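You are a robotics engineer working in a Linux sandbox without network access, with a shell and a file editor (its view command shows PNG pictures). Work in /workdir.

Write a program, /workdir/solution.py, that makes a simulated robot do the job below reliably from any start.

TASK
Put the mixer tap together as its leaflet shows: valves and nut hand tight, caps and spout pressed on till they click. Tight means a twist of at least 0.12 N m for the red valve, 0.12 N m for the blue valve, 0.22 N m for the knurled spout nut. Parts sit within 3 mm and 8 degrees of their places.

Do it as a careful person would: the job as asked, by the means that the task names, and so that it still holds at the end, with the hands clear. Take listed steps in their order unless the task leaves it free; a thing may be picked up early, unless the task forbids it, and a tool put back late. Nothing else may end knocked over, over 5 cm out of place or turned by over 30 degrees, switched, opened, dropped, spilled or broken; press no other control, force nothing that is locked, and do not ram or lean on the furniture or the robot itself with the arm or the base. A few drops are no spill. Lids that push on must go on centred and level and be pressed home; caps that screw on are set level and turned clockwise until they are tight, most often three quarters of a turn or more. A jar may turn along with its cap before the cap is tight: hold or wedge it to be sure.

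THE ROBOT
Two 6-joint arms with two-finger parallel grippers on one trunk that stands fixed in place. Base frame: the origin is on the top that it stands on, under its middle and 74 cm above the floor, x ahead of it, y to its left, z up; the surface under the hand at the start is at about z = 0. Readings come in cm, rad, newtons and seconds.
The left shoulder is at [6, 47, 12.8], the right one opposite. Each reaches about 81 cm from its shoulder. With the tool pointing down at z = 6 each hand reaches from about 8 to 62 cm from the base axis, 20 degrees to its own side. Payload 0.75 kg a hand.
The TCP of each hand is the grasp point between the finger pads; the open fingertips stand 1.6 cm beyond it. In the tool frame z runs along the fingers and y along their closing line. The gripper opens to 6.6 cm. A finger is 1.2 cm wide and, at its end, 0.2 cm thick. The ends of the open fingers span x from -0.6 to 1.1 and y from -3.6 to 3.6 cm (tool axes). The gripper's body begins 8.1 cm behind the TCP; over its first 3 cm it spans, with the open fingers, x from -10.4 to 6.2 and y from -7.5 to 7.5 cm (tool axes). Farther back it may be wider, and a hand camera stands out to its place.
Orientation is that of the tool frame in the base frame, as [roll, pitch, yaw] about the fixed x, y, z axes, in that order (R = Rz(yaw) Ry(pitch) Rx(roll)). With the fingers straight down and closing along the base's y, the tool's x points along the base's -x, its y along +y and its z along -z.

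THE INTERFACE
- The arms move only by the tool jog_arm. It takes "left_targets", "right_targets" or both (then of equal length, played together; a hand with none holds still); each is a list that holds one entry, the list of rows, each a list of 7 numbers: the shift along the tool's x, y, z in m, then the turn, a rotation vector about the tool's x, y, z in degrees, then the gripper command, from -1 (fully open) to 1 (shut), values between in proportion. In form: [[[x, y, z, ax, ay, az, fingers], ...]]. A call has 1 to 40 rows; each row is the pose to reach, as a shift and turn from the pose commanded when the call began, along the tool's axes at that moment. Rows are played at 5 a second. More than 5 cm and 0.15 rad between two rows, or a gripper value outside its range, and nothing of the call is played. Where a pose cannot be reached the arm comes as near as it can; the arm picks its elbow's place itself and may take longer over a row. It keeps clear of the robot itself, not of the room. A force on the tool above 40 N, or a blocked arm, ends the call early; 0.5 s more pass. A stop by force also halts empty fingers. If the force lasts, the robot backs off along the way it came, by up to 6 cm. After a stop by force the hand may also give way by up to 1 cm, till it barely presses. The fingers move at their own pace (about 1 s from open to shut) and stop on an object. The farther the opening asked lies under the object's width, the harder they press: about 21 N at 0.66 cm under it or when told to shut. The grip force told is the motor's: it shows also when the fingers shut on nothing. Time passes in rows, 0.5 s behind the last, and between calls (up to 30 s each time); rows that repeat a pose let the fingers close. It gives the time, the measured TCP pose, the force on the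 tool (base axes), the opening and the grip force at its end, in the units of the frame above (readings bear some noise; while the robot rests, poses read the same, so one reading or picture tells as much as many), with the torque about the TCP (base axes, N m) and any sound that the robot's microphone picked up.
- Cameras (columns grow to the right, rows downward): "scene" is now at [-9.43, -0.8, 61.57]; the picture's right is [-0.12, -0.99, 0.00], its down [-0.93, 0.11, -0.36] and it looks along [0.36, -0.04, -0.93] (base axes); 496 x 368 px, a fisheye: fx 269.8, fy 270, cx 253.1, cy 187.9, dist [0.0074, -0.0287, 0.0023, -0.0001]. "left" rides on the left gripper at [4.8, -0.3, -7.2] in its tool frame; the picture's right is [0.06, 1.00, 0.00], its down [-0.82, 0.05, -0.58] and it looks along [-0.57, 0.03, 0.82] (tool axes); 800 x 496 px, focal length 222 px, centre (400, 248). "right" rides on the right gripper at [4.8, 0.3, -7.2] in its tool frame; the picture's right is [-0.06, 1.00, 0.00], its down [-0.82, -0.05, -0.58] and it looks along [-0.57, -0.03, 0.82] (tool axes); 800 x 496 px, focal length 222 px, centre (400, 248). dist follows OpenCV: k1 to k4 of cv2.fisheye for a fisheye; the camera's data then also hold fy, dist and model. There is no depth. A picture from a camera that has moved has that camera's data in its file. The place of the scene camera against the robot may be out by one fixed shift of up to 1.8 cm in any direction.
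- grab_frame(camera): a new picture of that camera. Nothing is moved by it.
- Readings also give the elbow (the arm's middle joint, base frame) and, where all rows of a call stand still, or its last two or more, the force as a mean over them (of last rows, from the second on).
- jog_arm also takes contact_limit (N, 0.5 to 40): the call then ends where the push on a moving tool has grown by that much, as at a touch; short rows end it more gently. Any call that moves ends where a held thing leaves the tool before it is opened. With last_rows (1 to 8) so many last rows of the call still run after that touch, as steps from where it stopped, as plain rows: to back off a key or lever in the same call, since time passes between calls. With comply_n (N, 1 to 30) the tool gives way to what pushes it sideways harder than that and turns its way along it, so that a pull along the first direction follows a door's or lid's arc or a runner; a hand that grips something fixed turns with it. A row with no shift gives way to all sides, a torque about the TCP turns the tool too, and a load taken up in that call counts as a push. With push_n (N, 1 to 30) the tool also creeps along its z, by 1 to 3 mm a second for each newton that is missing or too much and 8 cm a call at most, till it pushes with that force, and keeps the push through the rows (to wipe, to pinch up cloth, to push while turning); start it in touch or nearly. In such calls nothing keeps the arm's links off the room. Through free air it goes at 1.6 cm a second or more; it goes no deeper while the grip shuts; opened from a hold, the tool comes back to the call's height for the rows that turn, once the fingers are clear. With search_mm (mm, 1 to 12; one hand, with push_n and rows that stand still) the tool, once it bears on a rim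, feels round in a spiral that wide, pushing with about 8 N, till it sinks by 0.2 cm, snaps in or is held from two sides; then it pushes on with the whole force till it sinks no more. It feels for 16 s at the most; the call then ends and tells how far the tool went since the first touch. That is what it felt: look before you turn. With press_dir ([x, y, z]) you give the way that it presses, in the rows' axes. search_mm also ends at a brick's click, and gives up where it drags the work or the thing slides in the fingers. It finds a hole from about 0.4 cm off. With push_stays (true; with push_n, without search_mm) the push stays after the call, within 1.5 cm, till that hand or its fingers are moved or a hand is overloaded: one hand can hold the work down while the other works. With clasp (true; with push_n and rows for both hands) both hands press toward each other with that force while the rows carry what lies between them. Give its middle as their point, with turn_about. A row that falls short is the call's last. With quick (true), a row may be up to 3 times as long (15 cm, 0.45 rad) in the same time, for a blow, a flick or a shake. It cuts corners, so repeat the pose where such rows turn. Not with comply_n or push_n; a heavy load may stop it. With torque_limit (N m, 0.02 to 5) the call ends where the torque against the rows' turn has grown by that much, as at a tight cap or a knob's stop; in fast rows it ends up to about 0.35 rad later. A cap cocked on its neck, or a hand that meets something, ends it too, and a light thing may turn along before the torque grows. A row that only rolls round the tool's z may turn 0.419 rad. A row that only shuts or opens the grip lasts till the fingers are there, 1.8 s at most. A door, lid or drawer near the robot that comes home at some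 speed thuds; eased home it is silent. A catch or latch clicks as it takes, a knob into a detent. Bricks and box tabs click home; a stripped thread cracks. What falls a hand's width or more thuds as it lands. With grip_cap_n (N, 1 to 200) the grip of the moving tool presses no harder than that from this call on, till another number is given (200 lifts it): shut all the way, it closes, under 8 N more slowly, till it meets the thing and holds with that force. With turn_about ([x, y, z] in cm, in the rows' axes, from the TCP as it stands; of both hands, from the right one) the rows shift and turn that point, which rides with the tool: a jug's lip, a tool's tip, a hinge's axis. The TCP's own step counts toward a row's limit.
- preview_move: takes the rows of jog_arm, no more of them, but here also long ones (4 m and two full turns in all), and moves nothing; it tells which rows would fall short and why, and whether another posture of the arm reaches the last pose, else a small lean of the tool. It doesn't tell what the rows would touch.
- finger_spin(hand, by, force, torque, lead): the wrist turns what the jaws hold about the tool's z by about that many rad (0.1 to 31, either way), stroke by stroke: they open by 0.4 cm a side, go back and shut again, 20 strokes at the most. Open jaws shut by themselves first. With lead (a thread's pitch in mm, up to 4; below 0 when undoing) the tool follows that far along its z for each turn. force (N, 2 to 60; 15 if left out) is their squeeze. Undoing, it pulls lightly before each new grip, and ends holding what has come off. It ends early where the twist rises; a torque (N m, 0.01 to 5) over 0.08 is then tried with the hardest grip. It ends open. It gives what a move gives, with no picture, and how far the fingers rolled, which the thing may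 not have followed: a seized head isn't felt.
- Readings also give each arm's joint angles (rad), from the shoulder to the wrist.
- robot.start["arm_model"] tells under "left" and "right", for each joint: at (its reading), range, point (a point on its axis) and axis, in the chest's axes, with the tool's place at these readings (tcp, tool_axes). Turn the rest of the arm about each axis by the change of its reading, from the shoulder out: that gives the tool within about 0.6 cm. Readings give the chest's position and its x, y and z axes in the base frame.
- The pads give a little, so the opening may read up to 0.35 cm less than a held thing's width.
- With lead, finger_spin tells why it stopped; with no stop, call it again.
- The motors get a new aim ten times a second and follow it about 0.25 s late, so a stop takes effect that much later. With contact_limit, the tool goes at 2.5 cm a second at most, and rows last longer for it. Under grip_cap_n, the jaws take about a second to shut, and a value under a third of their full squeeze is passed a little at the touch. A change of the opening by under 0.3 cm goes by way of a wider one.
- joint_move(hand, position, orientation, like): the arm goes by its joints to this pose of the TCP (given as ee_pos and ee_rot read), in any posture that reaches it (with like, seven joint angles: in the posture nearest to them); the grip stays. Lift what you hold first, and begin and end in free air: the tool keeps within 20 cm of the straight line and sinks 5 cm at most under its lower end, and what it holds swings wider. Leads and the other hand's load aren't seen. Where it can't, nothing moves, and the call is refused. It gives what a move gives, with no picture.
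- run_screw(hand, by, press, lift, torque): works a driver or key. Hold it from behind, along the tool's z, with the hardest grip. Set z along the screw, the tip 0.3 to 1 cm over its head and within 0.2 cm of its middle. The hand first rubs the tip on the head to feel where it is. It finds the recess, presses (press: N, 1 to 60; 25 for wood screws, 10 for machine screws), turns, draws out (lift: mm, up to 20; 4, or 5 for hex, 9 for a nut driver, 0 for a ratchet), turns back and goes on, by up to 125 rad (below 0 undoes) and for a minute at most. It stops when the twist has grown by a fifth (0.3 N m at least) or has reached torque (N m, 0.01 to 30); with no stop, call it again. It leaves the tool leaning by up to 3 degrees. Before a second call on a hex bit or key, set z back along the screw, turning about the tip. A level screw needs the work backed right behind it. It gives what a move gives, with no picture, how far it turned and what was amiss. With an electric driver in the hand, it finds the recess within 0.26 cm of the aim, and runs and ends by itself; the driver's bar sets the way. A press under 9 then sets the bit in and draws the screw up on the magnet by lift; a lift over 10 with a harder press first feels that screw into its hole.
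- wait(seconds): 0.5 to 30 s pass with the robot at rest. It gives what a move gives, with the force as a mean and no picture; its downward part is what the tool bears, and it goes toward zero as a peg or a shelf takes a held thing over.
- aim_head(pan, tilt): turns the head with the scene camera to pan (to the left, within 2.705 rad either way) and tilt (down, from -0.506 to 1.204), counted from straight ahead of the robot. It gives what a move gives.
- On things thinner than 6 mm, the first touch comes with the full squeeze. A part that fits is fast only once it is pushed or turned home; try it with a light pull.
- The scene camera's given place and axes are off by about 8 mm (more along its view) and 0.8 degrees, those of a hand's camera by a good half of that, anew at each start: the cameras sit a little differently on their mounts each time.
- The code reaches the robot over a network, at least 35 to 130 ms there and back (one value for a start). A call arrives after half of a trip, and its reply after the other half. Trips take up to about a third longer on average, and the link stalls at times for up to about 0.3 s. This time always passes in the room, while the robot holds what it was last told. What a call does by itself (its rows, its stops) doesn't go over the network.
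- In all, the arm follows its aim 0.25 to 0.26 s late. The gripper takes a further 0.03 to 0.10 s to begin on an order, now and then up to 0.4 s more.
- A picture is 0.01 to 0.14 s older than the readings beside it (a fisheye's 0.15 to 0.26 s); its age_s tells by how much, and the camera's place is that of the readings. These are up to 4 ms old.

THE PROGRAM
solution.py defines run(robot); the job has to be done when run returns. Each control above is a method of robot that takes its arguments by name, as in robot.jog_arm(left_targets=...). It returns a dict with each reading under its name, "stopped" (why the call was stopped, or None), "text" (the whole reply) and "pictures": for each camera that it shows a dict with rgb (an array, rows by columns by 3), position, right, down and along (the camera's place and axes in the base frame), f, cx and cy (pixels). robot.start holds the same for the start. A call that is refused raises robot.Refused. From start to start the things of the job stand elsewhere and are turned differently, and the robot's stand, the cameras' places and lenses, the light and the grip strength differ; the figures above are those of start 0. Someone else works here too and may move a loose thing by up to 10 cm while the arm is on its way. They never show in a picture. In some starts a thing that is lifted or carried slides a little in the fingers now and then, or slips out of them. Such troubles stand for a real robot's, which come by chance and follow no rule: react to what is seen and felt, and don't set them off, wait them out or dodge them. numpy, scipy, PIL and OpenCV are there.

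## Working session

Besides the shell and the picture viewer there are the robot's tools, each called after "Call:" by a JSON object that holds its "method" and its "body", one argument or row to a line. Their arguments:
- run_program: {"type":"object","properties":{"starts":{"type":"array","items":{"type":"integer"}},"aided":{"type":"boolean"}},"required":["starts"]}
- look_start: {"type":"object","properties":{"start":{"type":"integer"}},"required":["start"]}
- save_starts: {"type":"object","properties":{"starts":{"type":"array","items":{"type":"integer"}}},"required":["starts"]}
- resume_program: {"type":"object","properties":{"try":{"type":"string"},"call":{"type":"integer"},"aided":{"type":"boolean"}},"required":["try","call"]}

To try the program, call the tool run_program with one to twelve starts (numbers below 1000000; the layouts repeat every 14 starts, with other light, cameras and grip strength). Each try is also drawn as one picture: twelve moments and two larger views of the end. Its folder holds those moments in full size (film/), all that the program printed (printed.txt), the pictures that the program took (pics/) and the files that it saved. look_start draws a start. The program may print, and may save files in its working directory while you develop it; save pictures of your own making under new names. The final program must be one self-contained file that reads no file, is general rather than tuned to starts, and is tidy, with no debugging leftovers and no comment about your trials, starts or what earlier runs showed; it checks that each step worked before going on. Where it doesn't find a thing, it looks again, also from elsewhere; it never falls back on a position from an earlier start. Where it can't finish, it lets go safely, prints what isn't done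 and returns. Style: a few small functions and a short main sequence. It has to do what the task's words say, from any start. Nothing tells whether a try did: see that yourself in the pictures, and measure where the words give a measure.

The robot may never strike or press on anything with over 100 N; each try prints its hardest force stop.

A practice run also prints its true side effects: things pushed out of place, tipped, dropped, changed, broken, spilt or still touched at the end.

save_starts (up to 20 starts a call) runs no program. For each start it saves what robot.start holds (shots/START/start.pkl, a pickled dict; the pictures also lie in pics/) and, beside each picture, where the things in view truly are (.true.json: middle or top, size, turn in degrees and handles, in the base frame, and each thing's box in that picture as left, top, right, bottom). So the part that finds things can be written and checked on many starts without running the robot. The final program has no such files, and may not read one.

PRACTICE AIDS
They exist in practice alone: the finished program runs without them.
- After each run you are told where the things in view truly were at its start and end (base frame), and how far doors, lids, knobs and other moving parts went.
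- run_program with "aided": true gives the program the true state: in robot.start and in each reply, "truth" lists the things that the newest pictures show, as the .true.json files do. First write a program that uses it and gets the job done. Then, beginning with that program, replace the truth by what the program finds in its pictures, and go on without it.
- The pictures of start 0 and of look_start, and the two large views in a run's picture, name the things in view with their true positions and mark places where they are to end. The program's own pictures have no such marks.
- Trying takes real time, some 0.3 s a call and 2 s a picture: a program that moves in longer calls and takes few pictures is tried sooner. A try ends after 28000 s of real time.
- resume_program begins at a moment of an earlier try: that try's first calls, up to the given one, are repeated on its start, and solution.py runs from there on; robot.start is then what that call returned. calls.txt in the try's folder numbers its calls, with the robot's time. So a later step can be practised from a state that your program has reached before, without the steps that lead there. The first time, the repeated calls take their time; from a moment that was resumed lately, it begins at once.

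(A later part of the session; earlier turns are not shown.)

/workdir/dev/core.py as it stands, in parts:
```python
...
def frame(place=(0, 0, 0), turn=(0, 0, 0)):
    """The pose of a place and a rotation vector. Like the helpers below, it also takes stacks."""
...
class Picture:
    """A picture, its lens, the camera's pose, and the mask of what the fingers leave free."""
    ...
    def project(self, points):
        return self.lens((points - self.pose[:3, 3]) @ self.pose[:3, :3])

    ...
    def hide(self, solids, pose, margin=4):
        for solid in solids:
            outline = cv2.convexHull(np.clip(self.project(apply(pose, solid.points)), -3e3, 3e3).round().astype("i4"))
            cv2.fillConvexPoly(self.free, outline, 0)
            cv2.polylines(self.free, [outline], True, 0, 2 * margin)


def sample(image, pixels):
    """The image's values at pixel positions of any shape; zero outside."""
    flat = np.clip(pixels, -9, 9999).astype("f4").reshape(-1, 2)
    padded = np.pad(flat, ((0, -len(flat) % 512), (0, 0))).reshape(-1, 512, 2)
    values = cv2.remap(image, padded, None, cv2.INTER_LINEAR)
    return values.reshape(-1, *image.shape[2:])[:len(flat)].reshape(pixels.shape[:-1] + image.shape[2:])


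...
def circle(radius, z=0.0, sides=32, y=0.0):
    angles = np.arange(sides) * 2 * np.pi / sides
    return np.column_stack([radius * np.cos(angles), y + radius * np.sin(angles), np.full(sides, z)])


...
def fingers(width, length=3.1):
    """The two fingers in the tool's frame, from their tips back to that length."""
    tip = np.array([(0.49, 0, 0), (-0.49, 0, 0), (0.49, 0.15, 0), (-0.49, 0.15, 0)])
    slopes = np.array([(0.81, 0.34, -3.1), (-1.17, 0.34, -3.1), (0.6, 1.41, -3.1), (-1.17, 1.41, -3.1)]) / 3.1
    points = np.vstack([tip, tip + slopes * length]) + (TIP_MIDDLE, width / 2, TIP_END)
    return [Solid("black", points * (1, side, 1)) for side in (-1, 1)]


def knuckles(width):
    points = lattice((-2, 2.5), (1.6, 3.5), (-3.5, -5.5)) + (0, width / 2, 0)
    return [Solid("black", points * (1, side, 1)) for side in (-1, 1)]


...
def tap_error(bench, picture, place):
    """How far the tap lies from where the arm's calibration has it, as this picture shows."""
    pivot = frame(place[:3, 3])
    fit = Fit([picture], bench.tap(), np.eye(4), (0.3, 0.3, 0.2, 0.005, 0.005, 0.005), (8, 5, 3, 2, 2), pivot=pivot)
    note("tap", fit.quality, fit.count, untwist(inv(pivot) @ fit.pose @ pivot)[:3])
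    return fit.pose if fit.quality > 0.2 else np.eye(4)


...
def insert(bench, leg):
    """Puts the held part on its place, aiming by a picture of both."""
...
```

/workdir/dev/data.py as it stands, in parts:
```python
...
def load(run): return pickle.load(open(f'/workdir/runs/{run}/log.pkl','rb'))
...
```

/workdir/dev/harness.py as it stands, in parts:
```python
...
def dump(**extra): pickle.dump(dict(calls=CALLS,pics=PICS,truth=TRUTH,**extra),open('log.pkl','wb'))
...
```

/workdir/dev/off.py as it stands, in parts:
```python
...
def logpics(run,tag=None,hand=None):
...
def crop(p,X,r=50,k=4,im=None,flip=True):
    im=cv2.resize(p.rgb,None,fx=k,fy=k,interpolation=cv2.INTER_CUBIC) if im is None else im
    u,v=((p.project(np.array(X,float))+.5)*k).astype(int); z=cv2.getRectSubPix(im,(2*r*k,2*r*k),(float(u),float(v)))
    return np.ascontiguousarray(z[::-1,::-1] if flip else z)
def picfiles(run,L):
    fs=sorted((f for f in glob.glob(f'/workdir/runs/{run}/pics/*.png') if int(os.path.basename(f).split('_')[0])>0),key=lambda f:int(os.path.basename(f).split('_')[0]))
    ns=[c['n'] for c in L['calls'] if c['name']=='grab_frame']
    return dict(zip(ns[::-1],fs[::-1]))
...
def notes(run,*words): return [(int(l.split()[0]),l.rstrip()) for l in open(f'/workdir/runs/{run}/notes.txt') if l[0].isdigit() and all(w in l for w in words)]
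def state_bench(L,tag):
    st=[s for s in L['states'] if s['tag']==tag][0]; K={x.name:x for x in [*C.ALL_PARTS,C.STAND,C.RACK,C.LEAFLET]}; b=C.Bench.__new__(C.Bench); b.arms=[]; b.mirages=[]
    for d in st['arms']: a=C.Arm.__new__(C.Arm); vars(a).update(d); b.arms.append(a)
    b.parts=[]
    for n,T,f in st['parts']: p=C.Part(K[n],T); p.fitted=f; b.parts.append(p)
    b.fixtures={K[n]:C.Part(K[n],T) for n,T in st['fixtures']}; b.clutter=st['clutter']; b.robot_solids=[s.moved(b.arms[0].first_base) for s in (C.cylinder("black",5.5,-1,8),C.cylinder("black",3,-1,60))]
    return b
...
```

```bash
cd /workdir && awk '/STEP seal ring/{on=1} on' runs/025_start130/notes.txt | grep -v -e " tap " -e " down " -e " width " | cut -c1-165 | head -120
```

```text
184 296s ring+9: STEP seal ring 9.00
184 296s ring+9: LEG 7.43 left [9.15 31.36 1.57] 0.00
187 304s ring+9: located 0.50 [0.11 -0.05 -0.07]
189 305s ring+9: located 0.48 [0.00 -0.02 -0.06]
194 311s ring+9: grip 3.21 [0.10 0.00 0.00]
198 317s ring+9: hold 0.58 127 [-0.02 0.01 0.00 -0.04 -0.10 0.03] | true [1.60 -1.60 8.30] tilt 1 yaw -124.00
203 323s ring+9: hop [-0.03 0.02 6.29] | true [0.10 0.00 6.30] tilt 1 yaw -123.00
206 327s ring+9: hop [-0.15 -0.00 6.06] | true [0.00 0.00 6.10] tilt 2 yaw -123.00
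213 334s ring+9: seen 0.27 [0.01 -0.05 -0.10 0.59 -0.62 0.00] | true [0.00 0.00 6.10] tilt 0 yaw -123.00
217 336s ring+9: seen 0.25 [-0.04 -0.07 -0.06 11.68 -15.69 -0.40] | true [0.00 0.00 6.10] tilt 0 yaw -123.00
217 336s ring+9: TROUBLE the seal ring does not sit on its place
223 344s ring+9: seen 0.27 [-0.02 -0.05 -0.06 0.56 -0.36 -0.00] | true [0.00 0.00 6.10] tilt 0 yaw -123.00
227 346s ring+9: seen 0.22 [-0.09 -0.01 0.06 0.46 0.71 44.77] | true [0.00 0.00 6.10] tilt 0 yaw -123.00
388 674s ring+9: found seal ring 0.40 [17.08 -28.05 1.70] 85.60
388 674s ring+9: LEG 8.02 left [8.74 25.64 1.54] 0.00
390 707s ring+9: located 0.47 [-0.03 -0.09 -0.05]
392 709s ring+9: located 0.48 [0.01 -0.01 -0.01]
397 715s ring+9: grip 3.21 [0.07 0.00 0.00]
401 722s ring+9: hold 0.54 122 [-0.02 0.01 0.05 -0.03 0.62 0.00] | true [-0.30 -2.00 8.10] tilt 1 yaw -176.00
406 729s ring+9: hop [0.13 -0.03 6.49] | true [0.50 0.00 6.50] tilt 1 yaw -176.00
411 735s ring+9: hop [-0.14 -0.06 6.44] | true [0.20 -0.10 6.50] tilt 0 yaw -176.00
416 741s ring+9: hop [0.17 -0.04 6.47] | true [0.50 -0.10 6.50] tilt 0 yaw -176.00
421 747s ring+9: hop [-0.09 0.10 6.47] | true [0.30 0.10 6.50] tilt 0 yaw -176.00
426 753s ring+9: hop [-0.01 -0.01 6.47] | true [0.40 0.00 6.50] tilt 0 yaw -176.00
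431 759s ring+9: hop [-0.22 -0.10 6.45] | true [0.20 -0.10 6.50] tilt 0 yaw -176.00
434 762s ring+9: hold 0.53 123 [-0.02 -0.00 0.03 0.01 0.95 0.02] | true [-0.30 -2.50 7.40] tilt 1 yaw -175.00
438 768s ring+9: hop [-0.03 0.02 6.48] | true [-0.10 0.00 6.10] tilt 0 yaw -121.00
443 774s ring+9: hop [0.07 0.09 6.50] | true [0.00 0.00 6.10] tilt 0 yaw -121.00
449 782s ring+9: hop [0.04 0.01 6.50] | true [0.00 0.00 6.10] tilt 0 yaw -121.00
454 788s ring+9: hop [-0.12 0.26 6.50] | true [0.00 0.00 6.10] tilt 0 yaw -121.00
459 794s ring+9: hop [-0.06 -0.21 6.50] | true [0.00 -0.30 6.50] tilt 1 yaw -176.00
464 800s ring+9: hop [0.00 -0.14 6.48] | true [0.10 -0.20 6.50] tilt 0 yaw -175.00
468 804s ring+9: hold 0.52 124 [-0.01 0.00 0.01 -0.01 0.66 0.03] | true [0.00 -2.50 8.60] tilt 0 yaw -175.00
473 811s ring+9: hop [-0.17 -0.03 6.46] | true [-0.20 0.00 6.50] tilt 1 yaw -176.00
478 816s ring+9: hop [0.08 -0.07 6.44] | true [0.10 0.00 6.50] tilt 0 yaw -175.00
483 823s ring+9: hop [0.16 0.10 6.45] | true [0.00 0.10 6.10] tilt 1 yaw -118.00
488 829s ring+9: hop [-0.01 0.11 6.43] | true [0.00 0.10 6.10] tilt 0 yaw -118.00
493 835s ring+9: hop [-0.04 -0.16 6.46] | true [0.00 -0.10 6.50] tilt 0 yaw -175.00
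498 841s ring+9: hop [-0.07 0.11 6.44] | true [0.00 0.10 6.10] tilt 0 yaw -118.00
499 842s ring+9: TROUBLE the seal ring did not go in
501 846s ring+9: hold 0.72 125 [-0.01 -0.00 -0.00 0.01 0.38 0.01] | true [-12.00 -2.40 1.30] tilt 1 yaw -145.00
507 853s ring+9: LEG 1.20 left [-11.84 14.96 0.00] 0.00
509 856s ring+9: located 0.57 [-0.08 0.04 -0.13]
511 857s ring+9: located 0.59 [-0.00 -0.01 -0.02]
516 863s ring+9: grip 3.20 [-0.09 0.00 0.00]
520 870s ring+9: hold 0.67 124 [-0.05 0.01 0.05 0.06 0.89 0.00] | true [2.80 0.10 8.80] tilt 1 yaw -82.00
525 876s ring+9: hop [0.17 0.05 6.47] | true [0.10 0.00 6.50] tilt 1 yaw -82.00
530 882s ring+9: hop [-0.11 -0.05 6.44] | true [-0.20 -0.10 6.50] tilt 1 yaw -82.00
535 888s ring+9: hop [0.13 -0.11 6.46] | true [0.00 -0.10 6.50] tilt 1 yaw -82.00
540 895s ring+9: hop [0.01 -0.00 6.45] | true [0.00 0.00 6.10] tilt 0 yaw -120.00
545 901s ring+9: hop [-0.16 0.04 6.47] | true [-0.20 0.00 6.50] tilt 1 yaw -82.00
550 907s ring+9: hop [-0.13 0.00 6.46] | true [-0.20 0.00 6.50] tilt 1 yaw -82.00
554 911s ring+9: hold 0.63 124 [-0.02 0.00 0.01 0.05 0.85 0.01] | true [2.50 -0.10 8.40] tilt 1 yaw -82.00
559 918s ring+9: hop [-0.01 -0.14 6.51] | true [-0.10 -0.10 6.50] tilt 1 yaw -82.00
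565 925s ring+9: hop [0.07 0.10 6.55] | true [0.00 0.10 6.10] tilt 0 yaw -121.00
572 934s ring+9: hop [0.21 0.04 6.53] | true [0.10 0.00 6.50] tilt 1 yaw -82.00
578 942s ring+9: hop [-0.02 0.04 6.51] | true [-0.10 0.10 6.50] tilt 0 yaw -82.00
583 948s ring+9: hop [0.07 -0.05 6.49] | true [0.00 0.00 6.50] tilt 1 yaw -82.00
589 956s ring+9: hop [-0.20 0.04 6.51] | true [-0.30 0.00 6.50] tilt 1 yaw -82.00
593 960s ring+9: hold 0.64 123 [-0.00 0.00 -0.00 0.07 0.73 -0.00] | true [2.40 0.00 8.70] tilt 1 yaw -82.00
598 966s ring+9: hop [0.02 0.08 6.49] | true [-0.10 0.10 6.50] tilt 1 yaw -82.00
603 972s ring+9: hop [0.01 0.11 6.49] | true [-0.10 0.10 6.50] tilt 1 yaw -82.00
608 978s ring+9: hop [0.20 -0.18 6.49] | true [0.10 -0.20 6.50] tilt 2 yaw -82.00
613 985s ring+9: hop [-0.01 -0.10 6.47] | true [-0.10 -0.10 6.50] tilt 1 yaw -82.00
618 991s ring+9: hop [-0.03 -0.07 6.45] | true [-0.10 0.00 6.50] tilt 1 yaw -82.00
623 997s ring+9: hop [-0.15 -0.01 6.48] | true [-0.20 0.00 6.50] tilt 1 yaw -82.00
624 998s ring+9: TROUBLE the seal ring did not go in
626 1002s ring+9: hold 0.73 124 [0.01 -0.01 -0.02 0.04 0.03 0.03] | true [-12.00 -2.60 1.60] tilt 1 yaw -141.00
632 1010s ring+9: LEG 1.34 left [-12.02 15.00 0.00] 0.00
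634 1013s ring+9: located 0.60 [-0.02 0.12 -0.13]
636 1014s ring+9: located 0.55 [0.01 -0.01 0.02]
641 1020s ring+9: grip 3.15 [-0.10 0.00 0.00]
645 1027s ring+9: hold 0.60 123 [-0.14 0.01 -0.01 0.01 0.23 0.02] | true [-1.70 -1.70 8.60] tilt 2 yaw 148.00
650 1034s ring+9: hop [0.16 -0.08 6.36] | true [0.20 0.00 6.50] tilt 2 yaw 149.00
654 1039s ring+9: hop [-0.10 0.11 6.34] | true [-0.10 0.10 6.50] tilt 2 yaw 149.00
658 1044s ring+9: hop [0.14 -0.14 6.38] | true [0.10 -0.10 6.50] tilt 3 yaw 149.00
662 1049s ring+9: hop [-0.27 0.19 6.36] | true [-0.30 0.20 6.50] tilt 2 yaw 149.00
667 1054s ring+9: hop [-0.07 0.00 6.36] | true [0.00 0.00 6.50] tilt 2 yaw 148.00
672 1060s ring+9: hop [-0.07 0.22 6.37] | true [-0.10 0.20 6.50] tilt 2 yaw 149.00
675 1063s ring+9: hold 0.62 123 [-0.00 0.00 0.01 0.02 0.08 0.02] | true [-1.70 -2.10 8.70] tilt 2 yaw 149.00
680 1070s ring+9: hop [0.05 -0.21 6.32] | true [0.10 -0.20 6.50] tilt 2 yaw 149.00
685 1077s ring+9: hop [-0.07 0.03 6.34] | true [-0.10 0.10 6.50] tilt 2 yaw 149.00
690 1082s ring+9: hop [0.27 0.16 6.32] | true [0.30 0.20 6.50] tilt 2 yaw 149.00
694 1087s ring+9: hop [-0.06 0.12 6.32] | true [-0.10 0.10 6.50] tilt 2 yaw 149.00
698 1092s ring+9: hop [-0.24 -0.01 6.34] | true [-0.20 0.00 6.50] tilt 2 yaw 149.00
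703 1098s ring+9: hop [-0.14 0.12 6.35] | true [-0.10 0.20 6.50] tilt 2 yaw 149.00
706 1101s ring+9: hold 0.58 123 [-0.01 -0.00 0.01 0.00 0.33 0.02] | true [-1.80 -1.60 8.10] tilt 2 yaw 149.00
710 1107s ring+9: hop [0.11 -0.05 6.33] | true [0.10 0.00 6.50] tilt 2 yaw 149.00
715 1113s ring+9: hop [-0.13 -0.02 6.30] | true [-0.10 0.00 6.50] tilt 2 yaw 149.00
719 1118s ring+9: hop [0.25 0.11 6.34] | true [0.20 0.20 6.50] tilt 2 yaw 149.00
723 1123s ring+9: hop [-0.14 -0.03 6.32] | true [-0.10 0.00 6.50] tilt 2 yaw 149.00
727 1128s ring+9: hop [-0.04 0.11 6.34] | true [0.00 0.10 6.50] tilt 2 yaw 149.00
732 1134s ring+9: hop [-0.27 0.04 6.32] | true [-0.30 0.10 6.50] tilt 2 yaw 149.00
734 1136s ring+9: TROUBLE the seal ring did not go in
736 1141s ring+9: hold 0.77 124 [0.00 -0.01 0.01 0.14 0.11 -0.01] | true [-12.10 -2.70 2.10] tilt 2 yaw -136.00
742 1149s ring+9: LEG 1.38 left [-11.89 14.94 0.00] 0.00
744 1151s ring+9: located 0.59 [0.05 0.09 -0.15]
746 1152s ring+9: located 0.58 [0.00 -0.01 -0.00]
751 1158s ring+9: grip 3.18 [-0.08 0.00 0.00]
756 1167s ring+9: hold 0.56 126 [0.15 0.01 0.09 -0.01 0.58 -0.00] | true [1.70 1.80 8.20] tilt 0 yaw -35.00
760 1173s ring+9: hop [0.04 -0.00 6.46] | true [0.00 -0.10 6.10] tilt 0 yaw -121.00
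765 1179s ring+9: hop [-0.16 0.19 6.45] | true [-0.20 0.10 6.50] tilt 1 yaw -35.00
769 1184s ring+9: hop [-0.02 0.07 6.44] | true [0.00 0.00 6.50] tilt 0 yaw -35.00
774 1190s ring+9: hop [0.24 -0.07 6.45] | true [0.20 -0.10 6.50] tilt 0 yaw -35.00
779 1195s ring+9: hop [0.11 -0.19 6.43] | true [0.00 -0.10 6.10] tilt 0 yaw -120.00
784 1202s ring+9: hop [-0.13 -0.05 6.44] | true [-0.10 0.10 6.10] tilt 0 yaw -120.00
788 1206s ring+9: hold 0.58 126 [-0.01 0.00 0.02 0.03 0.65 0.01] | true [2.20 1.70 8.60] tilt 0 yaw -34.00
793 1212s ring+9: hop [0.04 -0.00 6.43] | true [0.00 -0.10 6.50] tilt 0 yaw -34.00
798 1219s ring+9: hop [0.12 -0.11 6.43] | true [0.10 -0.20 6.50] tilt 0 yaw -34.00
803 1225s ring+9: hop [0.07 0.08 6.40] | true [0.10 0.00 6.50] tilt 0 yaw -34.00
808 1231s ring+9: hop [-0.25 0.21 6.40] | true [-0.30 0.10 6.50] tilt 1 yaw -34.00
814 1238s ring+9: hop [-0.10 -0.04 6.42] | true [-0.10 0.00 6.10] tilt 0 yaw -120.00
818 1243s ring+9: hop [0.05 -0.03 6.39] | true [0.10 -0.10 6.50] tilt 0 yaw -34.00
821 1246s ring+9: hold 0.57 127 [-0.01 -0.00 0.02 0.01 0.25 0.02] | true [1.80 2.10 7.80] tilt 1 yaw -34.00
825 1252s ring+9: hop [0.16 -0.09 6.43] | true [0.20 -0.20 6.50] tilt 0 yaw -34.00
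830 1258s ring+9: hop [-0.18 -0.04 6.44] | true [-0.10 0.00 6.10] tilt 0 yaw -120.00
835 1264s ring+9: hop [0.05 0.07 6.43] | true [0.00 0.00 6.50] tilt 0 yaw -34.00
840 1270s ring+9: hop [-0.06 0.23 6.45] | true [-0.10 0.10 6.50] tilt 0 yaw -34.00
845 1276s ring+9: hop [0.05 -0.16 6.44] | true [0.00 -0.20 6.50] tilt 0 yaw -34.00
849 1280s ring+9: hop [-0.21 -0.02 6.46] | true [0.00 0.00 6.10] tilt 0 yaw -120.00
```

```bash
cd /workdir/dev && grep -n "^def " off.py && sed -n '/^def state_bench/,/^def /p' off.py | head -30 && cat > /tmp/a128.py <<'EOF'
from off import *
import core as C
for run in ['025_start128','021_start44']:
    L=load(run); st=[s for s in L['states'] if s['tag']=='cap-9'][0]
    print(run,len(st['clutter']),[(c.points[:,:2].min(0).round(1),c.points[:,:2].max(0).round(1),c.points[:,2].max()) for c in st['clutter'] if c.middle[1]<0])
EOF
export OMP_NUM_THREADS=1 OPENBLAS_NUM_THREADS=1; PYTHONPATH=. python3 /tmp/a128.py
```

```text
4:def jig_of(k): return np.r_[JIG.get(k%14,(38.2,-4)),0]
10:def draw(p,solids,T,k=1,im=None,col=(0,255,0),**kw):
16:def logpics(run,tag=None,hand=None):
25:def crop(p,X,r=50,k=4,im=None,flip=True):
29:def picfiles(run,L):
33:def calibrated(run,tag='survey'):
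39:def ticks(im,x0,x1,y0,y1,k,step=2):
45:def ortho(P,z,x0,x1,y0,y1,k=20,step=2):
50:def runpic(run,n,L=None):
55:def notes(run,*words): return [(int(l.split()[0]),l.rstrip()) for l in open(f'/workdir/runs/{run}/notes.txt') if l[0].isdigit() and all(w in l for w in words)]
56:def state_bench(L,tag):
63:def plainpic(run,n,solids=None,width=6.6):
73:def rawpic(run,n):
76:def mount_of(run,hand):
def state_bench(L,tag):
    st=[s for s in L['states'] if s['tag']==tag][0]; K={x.name:x for x in [*C.ALL_PARTS,C.STAND,C.RACK,C.LEAFLET]}; b=C.Bench.__new__(C.Bench); b.arms=[]; b.mirages=[]
    for d in st['arms']: a=C.Arm.__new__(C.Arm); vars(a).update(d); b.arms.append(a)
    b.parts=[]
    for n,T,f in st['parts']: p=C.Part(K[n],T); p.fitted=f; b.parts.append(p)
    b.fixtures={K[n]:C.Part(K[n],T) for n,T in st['fixtures']}; b.clutter=st['clutter']; b.robot_solids=[s.moved(b.arms[0].first_base) for s in (C.cylinder("black",5.5,-1,8),C.cylinder("black",3,-1,60))]
    return b
def plainpic(run,n,solids=None,width=6.6):Traceback (most recent call last):
  File "/tmp/a128.py", line 1, in <module>
    from off import *
  File "/workdir/dev/off.py", line 1, in <module>
    from data import *
  File "/workdir/dev/data.py", line 2, in <module>
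    from probe import *
  File "/workdir/dev/probe.py", line 3, in <module>
    import cv2
ModuleNotFoundError: No module named 'cv2'
```

```bash
cd /workdir && ls runs/025_start130/pics | awk -F_ '$1>=205 && $1<=228' | grep png | tr '\n' ' '; cat dev/ports.py; cat dev/seen.py; sed -n '/^def plainpic/,/^def mount_of/p' dev/off.py; sed -n '/^def logpics/,/^def /p' dev/off.py
```

```text
207_left.png 209_left.png 211_left.png 213_left.png 217_left.png 219_left.png 228_left.png """crops of each port through a self-contained run"""
from off import *
import json
def rows(run,count=15,r=36,k=1.35,first=0.,last=1.):
    J=jig_of(int(run.split('start')[1])); out=[]; F=sorted(glob.glob(f'/workdir/runs/{run}/pics/*_[lr]*.png'),key=lambda f:int(os.path.basename(f).split('_')[0]))[40:]
    for y in (9,0,-9):
        X=J+(0,y,6.4); cs=[]
        for f in F:
            d=json.load(open(f[:-4]+'.json')); v=X-d['position']; z=v@d['along']; u=np.array([v@d['right'],v@d['down']])/z*d['f']+(d['cx'],d['cy'])
            if np.linalg.norm(v[:2])<7.5 and z>0 and abs(u[0]-400)<50 and 30<u[1]<300 and np.linalg.norm(v)<19:
                s=int(r*13/np.linalg.norm(v)); im=cv2.resize(cv2.getRectSubPix(cv2.imread(f),(2*s,2*s),(float(u[0]),float(u[1]))),(int(2*r*k),)*2,interpolation=cv2.INTER_CUBIC)[::-1,::-1].copy()
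                cv2.putText(im,os.path.basename(f).split('_')[0],(1,10),0,.38,(255,0,255)); cs.append(im)
        cs=cs[int(first*len(cs)):][:count]; cs+=[cs[0]*0]*(count-len(cs)); out.append(np.hstack(cs))
    im=np.vstack(out); cv2.putText(im,run[-3:],(2,32),0,.7,(0,0,255),2); return im
if __name__=='__main__': cv2.imwrite(sys.argv[1],np.vstack([rows(r) for r in sys.argv[2:]]))
import glob,re,collections,numpy as np,sys
Q=collections.defaultdict(list)
for f in sorted(glob.glob('/workdir/runs/02[014]_start*/notes.txt')):
    for l in open(f):
        m=re.search(r' (\w+)[+-]\d+: (seen|located|hold) (\S+)',l)
        if m: Q[m.group(2),m.group(1)].append(float(m.group(3)))
for k in sorted(Q): v=np.sort(Q[k]); print(k,len(v),v[:8],np.median(v))
def plainpic(run,n,solids=None,width=6.6):
    """a picture of a self-contained run, placed by a fit of the jig"""
    import json
    f=glob.glob(f'/workdir/runs/{run}/pics/{n:03d}_*.png')[0]; d=json.load(open(f[:-4]+'.json')); rgb=cv2.imread(f)[:,:,::-1].copy(); p=C.Picture({**d,'rgb':rgb}); p.rgb=rgb
    s=-1 if 'right' in os.path.basename(f) else 1
    mount=np.eye(4); mount[:3]=np.column_stack([(.06*s,1,0),(-.82,.05*s,-.58),(-.57,.03*s,.82),(4.8,-.3*s,-7.2)]); mount=C.twist(C.untwist(mount))
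    p.pose=C.frame(-jig_of(int(run.split('start')[1])))@p.pose; tool=p.pose@C.inv(mount); p.hide(C.fingers(width,8)+C.knuckles(width),tool,9)
    spread=np.array([1.5,1.5,1,.06,.06,.06]); fits=[C.Fit([p],solids or C.JIG,C.colour_search(p,C.JIG_PROBES,np.eye(4),spread,tool,a) if a else np.eye(4),spread,(10,6,4,3,2,2),gap=4,pivot=tool) for a in range(5)]
    fit=max(fits,key=lambda f:f.quality); p.pose=C.inv(fit.pose)@p.pose; p.tool=p.pose@C.inv(mount); p.q=fit.quality
    return p
def rawpic(run,n):
    import json
    f=glob.glob(f'/workdir/runs/{run}/pics/{n:03d}_*.png')[0] if isinstance(n,int) else n; d=json.load(open(f[:-4]+'.json')); rgb=cv2.imread(f)[:,:,::-1].copy(); p=C.Picture({**d,'rgb':rgb}); p.rgb=rgb; p.hand='right' if 'right' in os.path.basename(f) else 'left'; return p
def mount_of(run,hand):
def logpics(run,tag=None,hand=None):
    L=load(run); out=[]; files=picfiles(run,L)
    for d in L['pics']:
        if (tag is None or tag in d['tag']) and (hand is None or hand==d['hand']):
            rgb=cv2.imread(files[d['n']])[:,:,::-1].copy(); p=C.Picture({**d['data'],'rgb':rgb}); p.rgb=rgb
            for k in d:
                setattr(p,k,d[k])
            p.truth=d['data']['truth']; p.hide(C.fingers(p.width,8)+C.knuckles(p.width),p.tool,3); out.append(p)
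    return out
def crop(p,X,r=50,k=4,im=None,flip=True):
```

```bash
cd /workdir/dev && which -a python python3; python -c "import cv2; print(cv2.__version__)"; python3 -c "import cv2"; echo $PYTHONPATH; export OMP_NUM_THREADS=1 OPENBLAS_NUM_THREADS=1; sed -i '1i import sys; sys.path.insert(0,"/workdir/dev")' /tmp/a128.py; python3 /tmp/a128.py; sed -n 25,32p off.py
```

```text
/bin/python
/bin/python3
4.12.0
025_start128 49 [(array([-42., -70.]), array([ 39.2, -28.2]), np.float64(3.0)), (array([-14.8, -70. ]), array([-13. , -67.2]), np.float64(3.0)), (array([-42., -54.]), array([-19.2, -28.8]), np.float64(6.0)), (array([-15. , -60.8]), array([-10.8, -56.2]), np.float64(6.0)), (array([-14.8, -70. ]), array([-13. , -67.2]), np.float64(6.0)), (array([-11.2, -70. ]), array([ 36.2, -51.5]), np.float64(6.0)), (array([ -5.2, -63. ]), array([ -2. , -61.5]), np.float64(6.0)), (array([-34., -51.]), array([-19.8, -28.8]), np.float64(9.0)), (array([-14.8, -70. ]), array([-13. , -67.2]), np.float64(9.0)), (array([ -8., -70.]), array([ 32.8, -51.5]), np.float64(9.0)), (array([ -5.2, -63. ]), array([ -2.2, -61.5]), np.float64(9.0)), (array([-30. , -48.5]), array([-20.5, -28.8]), np.float64(13.0)), (array([-26. , -50.8]), array([-24.2, -49. ]), np.float64(13.0)), (array([-14.8, -70. ]), array([-13. , -67.8]), np.float64(13.0)), (array([ -5.8, -68. ]), array([ -1. , -63.2]), np.float64(13.0)), (array([ -5.2, -63. ]), array([ -2.8, -61.5]), np.float64(13.0)), (array([ -5. , -60.5]), array([ -0.5, -55.2]), np.float64(13.0)), (array([  0.2, -70. ]), array([ 28.8, -51.5]), np.float64(13.0)), (array([  6. , -63.5]), array([  7., -62.]), np.float64(13.0)), (array([-42. , -52.2]), array([-41.5, -51.2]), np.float64(3.0))]
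021_start44 18 [(array([-42., -50.]), array([-19. , -28.5]), np.float64(3.0)), (array([-42., -50.]), array([-19.2, -28.8]), np.float64(6.0)), (array([-42. , -36.5]), array([-33.8, -32.8]), np.float64(6.0)), (array([-40.2, -47.2]), array([-38.5, -45.8]), np.float64(9.0)), (array([-38.2, -50. ]), array([-19.8, -28.8]), np.float64(9.0)), (array([-36.8, -47. ]), array([-20.2, -28.8]), np.float64(13.0)), (array([-26.2, -50. ]), array([-24.5, -49. ]), np.float64(13.0))]
def crop(p,X,r=50,k=4,im=None,flip=True):
    im=cv2.resize(p.rgb,None,fx=k,fy=k,interpolation=cv2.INTER_CUBIC) if im is None else im
    u,v=((p.project(np.array(X,float))+.5)*k).astype(int); z=cv2.getRectSubPix(im,(2*r*k,2*r*k),(float(u),float(v)))
    return np.ascontiguousarray(z[::-1,::-1] if flip else z)
def picfiles(run,L):
    fs=sorted((f for f in glob.glob(f'/workdir/runs/{run}/pics/*.png') if int(os.path.basename(f).split('_')[0])>0),key=lambda f:int(os.path.basename(f).split('_')[0]))
    ns=[c['n'] for c in L['calls'] if c['name']=='grab_frame']
    return dict(zip(ns[::-1],fs[::-1]))
```

```bash
cd /workdir/dev && export OMP_NUM_THREADS=1 OPENBLAS_NUM_THREADS=1; cat > /tmp/a130.py <<'EOF'
import sys; sys.path.insert(0,"/workdir/dev")
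from off import *
import core as C
rows=[]
for run in ['025_start130','025_start116','025_start126']:
    P=[p for p in logpics(run,'ring+9') if p.width>6 and np.linalg.norm(p.tool[:2,3]-(0,9))<7][:4]
    Q=[p for p in logpics(run,'seat+9') if p.width>6 and np.linalg.norm(p.tool[:2,3]-(0,9))<7][:2]
    ims=[crop(p,(0,9,6.3),r=42,k=3) for p in P]; ims+=[ims[0]*0]*(4-len(ims)); ims+=[crop(p,(0,9,6.3),r=42,k=3) for p in Q]; ims+=[ims[0]*0]*(6-len(ims))
    rows.append(np.hstack(ims))
cv2.imwrite('/workdir/tmp/r130.png',np.vstack(rows)[:,:,::-1])
EOF
python3 /tmp/a130.py; grep -h "found.*cap" ../runs/02[0-5]_start*/notes.txt | awk '{print $(NF-4), ($NF>20?"tilt":"up")}' | sort | awk '{printf "%s%s ",$1,($2=="tilt"?"t":"")}' | cut -c1-500
```

```text
0.34t 0.37t 0.38t 0.38t 0.38t 0.39t 0.44 0.48 0.48 0.48 0.49 0.49 0.49 0.49 0.50 0.50 0.51 0.51 0.52 0.53t 0.53 0.53 0.54 0.54 0.54 0.54 0.54 0.54 0.54 0.55 0.56 0.56 0.56 0.56 0.56 0.57 0.57 0.57 0.57 0.58 0.58 0.58 0.59 0.59 0.59 0.60 0.60 0.60 0.61 0.61 0.61 0.61 0.62 0.62 0.62 0.62 0.62 0.62 0.63 0.63 0.63 0.64 0.64 0.65 0.65 0.65 0.65 0.65 0.65 0.66 0.66 0.66 0.66 0.66 0.66 0.66 0.67 0.67 0.67 0.67 0.67 0.68 0.68 0.68 0.68 0.69 0.69 0.69 0.69 0.69 0.69 0.69 0.70 0.70 0.70 0.71 0.72 0.72 0.7
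```

View /workdir/tmp/r130.png

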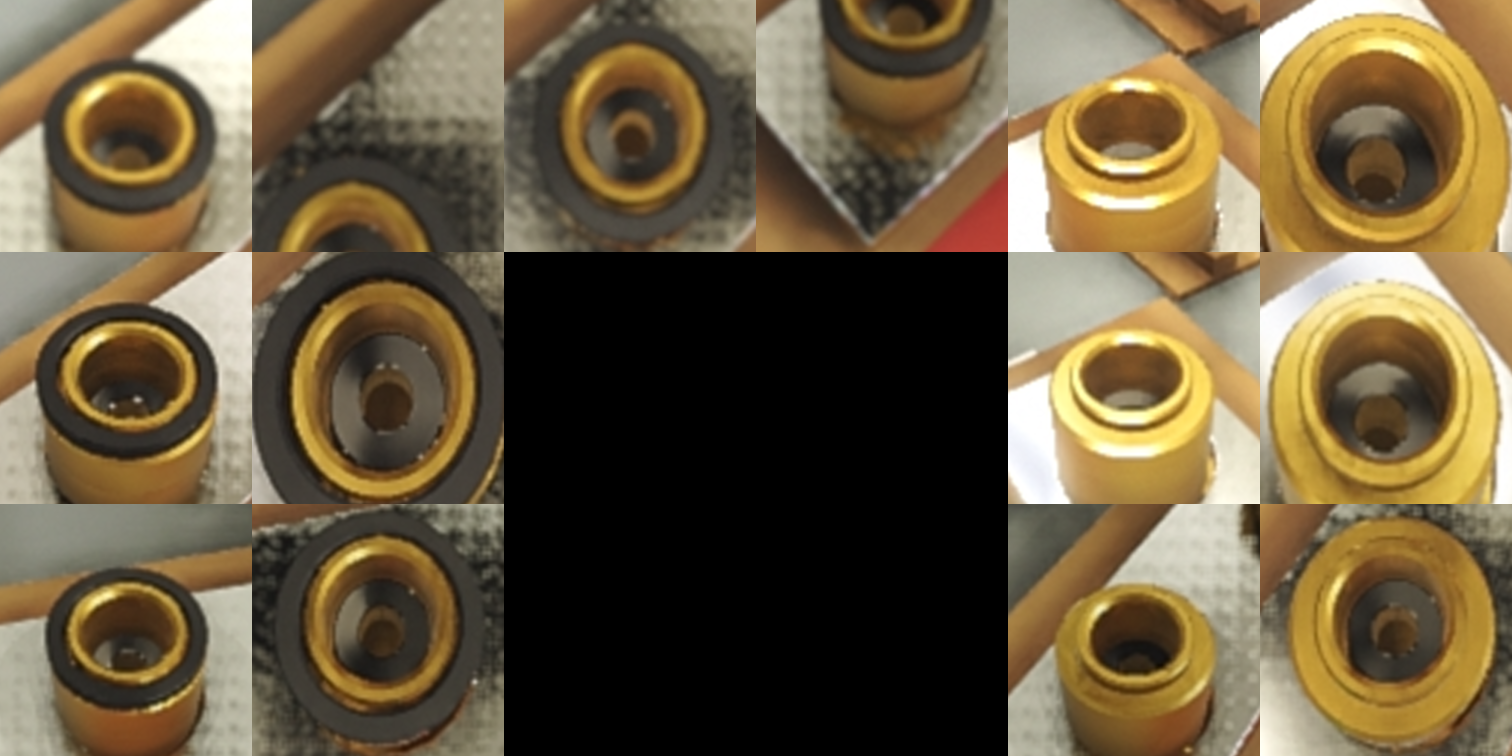

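```bash
cd /workdir/dev && export OMP_NUM_THREADS=1 OPENBLAS_NUM_THREADS=1; cat > /tmp/ringc.py <<'EOF'
import sys; sys.path.insert(0,"/workdir/dev")
from off import *
import core as C
C.note=lambda *a:None
def brown(p,pts):
    px=p.project(pts); col=C.sample(p.image,px)+3.0; return np.log(col[:,0]/col[:,2])[C.sample(p.free,px)>0]
out=[]
for d in sorted(glob.glob(f'/workdir/runs/{sys.argv[1]}*')):
    run=d.split('/')[-1]; L=load(run); N=notes(run,': seen '); PP={p['n']:p for p in L['pics']}; files=picfiles(run,L)
    for tag,y in [('ring+9',9),('ring+0',0),('ring-9',-9),('seat+9',9),('limiter+0',0),('seat-9',-9)]:
        ns=[n for n,l in N if f' {tag}:' in l][:1]
        if not ns: continue
        b=state_bench(L,tag)
        for k,n in enumerate([m for m in sorted(PP) if m<=ns[0]][-2:]):
            dd=PP[n]; rgb=cv2.imread(files[n])[:,:,::-1].copy(); p=C.Picture({**dd['data'],'rgb':rgb}); p.pose=dd['pose']; p.hide(C.fingers(dd['width'],8)+C.knuckles(dd['width']),dd['tool'],3)
            p.pose=C.inv(C.tap_error(b,p,C.frame((0,y,6.05))))@p.pose
            out.append((run,tag,k,brown(p,C.circle(1.52,6.35,y=y)),brown(p,C.circle(1.07,6.4,y=y))))
import pickle; pickle.dump(out,open(f'/tmp/ringc_{sys.argv[1]}.pkl','wb'))
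EOF
(python3 /tmp/ringc.py 021 & python3 /tmp/ringc.py 025; wait) 2>&1 | tail -5; cat > /tmp/ringd.py <<'EOF'
import pickle,numpy as np
np.set_printoptions(precision=2,suppress=True,linewidth=220)
O=pickle.load(open('/tmp/ringc_021.pkl','rb'))+pickle.load(open('/tmp/ringc_025.pkl','rb'))
for pos in (1,0):
  for k in (0,1):
    S=[o for o in O if ('ring' in o[1])==pos and o[2]==k]
    print('ring' if pos else 'bare',k,len(S),'min n',min(len(o[3]) for o in S))
    S=[o for o in S if len(o[3])>8 and len(o[4])>8]
    for name,f in [('ann med',lambda o:np.median(o[3])),('ann p85',lambda o:np.percentile(o[3],85)),('lip p15',lambda o:np.percentile(o[4],15)),('lip med',lambda o:np.median(o[4])),('lip15-ann85',lambda o:np.percentile(o[4],15)-np.percentile(o[3],85))]:
        print('   ',name,np.percentile([f(o) for o in S],[0,2,5,25,50,75,95,98,100]))
EOF
python3 /tmp/ringd.py; sed -i 's/02\[014\]/02[015]/' seen.py; python3 seen.py | grep seen
```

```text
ring 0 71 min n 32
    ann med [-0.05 -0.01  0.02  0.11  0.17  0.21  0.26  0.27  0.3 ]
    ann p85 [-0.03  0.    0.06  0.17  0.24  0.31  0.42  0.44  0.74]
    lip p15 [0.3  0.32 0.4  0.67 0.77 0.89 1.   1.03 1.04]
    lip med [0.47 0.53 0.59 0.85 0.92 1.   1.09 1.12 1.14]
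    lip15-ann85 [-0.19  0.09  0.18  0.36  0.53  0.67  0.78  0.8   0.83]
ring 1 71 min n 32
    ann med [-0.05 -0.03  0.01  0.08  0.15  0.19  0.22  0.31  0.44]
    ann p85 [-0.04 -0.01  0.02  0.12  0.18  0.23  0.36  0.65  0.9 ]
    lip p15 [0.2  0.46 0.86 0.96 1.03 1.08 1.18 1.2  1.22]
    lip med [0.3  0.55 0.94 1.04 1.1  1.18 1.26 1.27 1.28]
    lip15-ann85 [-0.68 -0.19  0.67  0.79  0.86  0.93  0.98  0.99  1.02]
bare 0 72 min n 32
    ann med [0.4  0.43 0.54 0.83 0.93 1.03 1.1  1.11 1.12]
    ann p85 [0.74 0.83 0.87 1.11 1.18 1.24 1.33 1.34 1.39]
    lip p15 [0.25 0.29 0.37 0.56 0.78 0.87 1.02 1.03 1.05]
    lip med [0.48 0.49 0.52 0.88 0.96 1.03 1.11 1.13 1.15]
    lip15-ann85 [-1.   -0.87 -0.74 -0.53 -0.42 -0.33 -0.19 -0.11 -0.06]
bare 1 72 min n 32
    ann med [0.24 0.47 0.89 1.05 1.1  1.19 1.24 1.26 1.28]
    ann p85 [0.98 1.03 1.08 1.16 1.21 1.29 1.35 1.39 1.4 ]
    lip p15 [0.21 0.37 0.74 0.96 1.03 1.11 1.19 1.21 1.26]
    lip med [0.79 0.9  0.97 1.09 1.14 1.21 1.25 1.28 1.3 ]
    lip15-ann85 [-1.07 -0.85 -0.51 -0.25 -0.16 -0.1  -0.03 -0.02 -0.02]
('seen', 'cap') 61 [0.43 0.45 0.47 0.47 0.49 0.49 0.49 0.51] 0.54
('seen', 'handle') 67 [0.24 0.26 0.29 0.3  0.3  0.3  0.31 0.31] 0.36
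('seen', 'limiter') 44 [0.15 0.17 0.18 0.18 0.19 0.19 0.2  0.2 ] 0.235
('seen', 'nut') 32 [0.49 0.52 0.53 0.53 0.53 0.53 0.53 0.54] 0.55
('seen', 'plate') 37 [0.42 0.44 0.5  0.53 0.53 0.53 0.53 0.53] 0.57
('seen', 'ring') 110 [0.22 0.24 0.24 0.25 0.25 0.27 0.27 0.29] 0.44
('seen', 'seat') 82 [0.14 0.14 0.15 0.16 0.16 0.17 0.17 0.18] 0.23
('seen', 'shroud') 64 [0.41 0.43 0.44 0.45 0.46 0.46 0.47 0.47] 0.52
('seen', 'spout') 32 [0.07 0.11 0.16 0.16 0.34 0.37 0.37 0.37] 0.405
('seen', 'valve') 66 [0.44 0.46 0.48 0.5  0.5  0.52 0.52 0.52] 0.595
```

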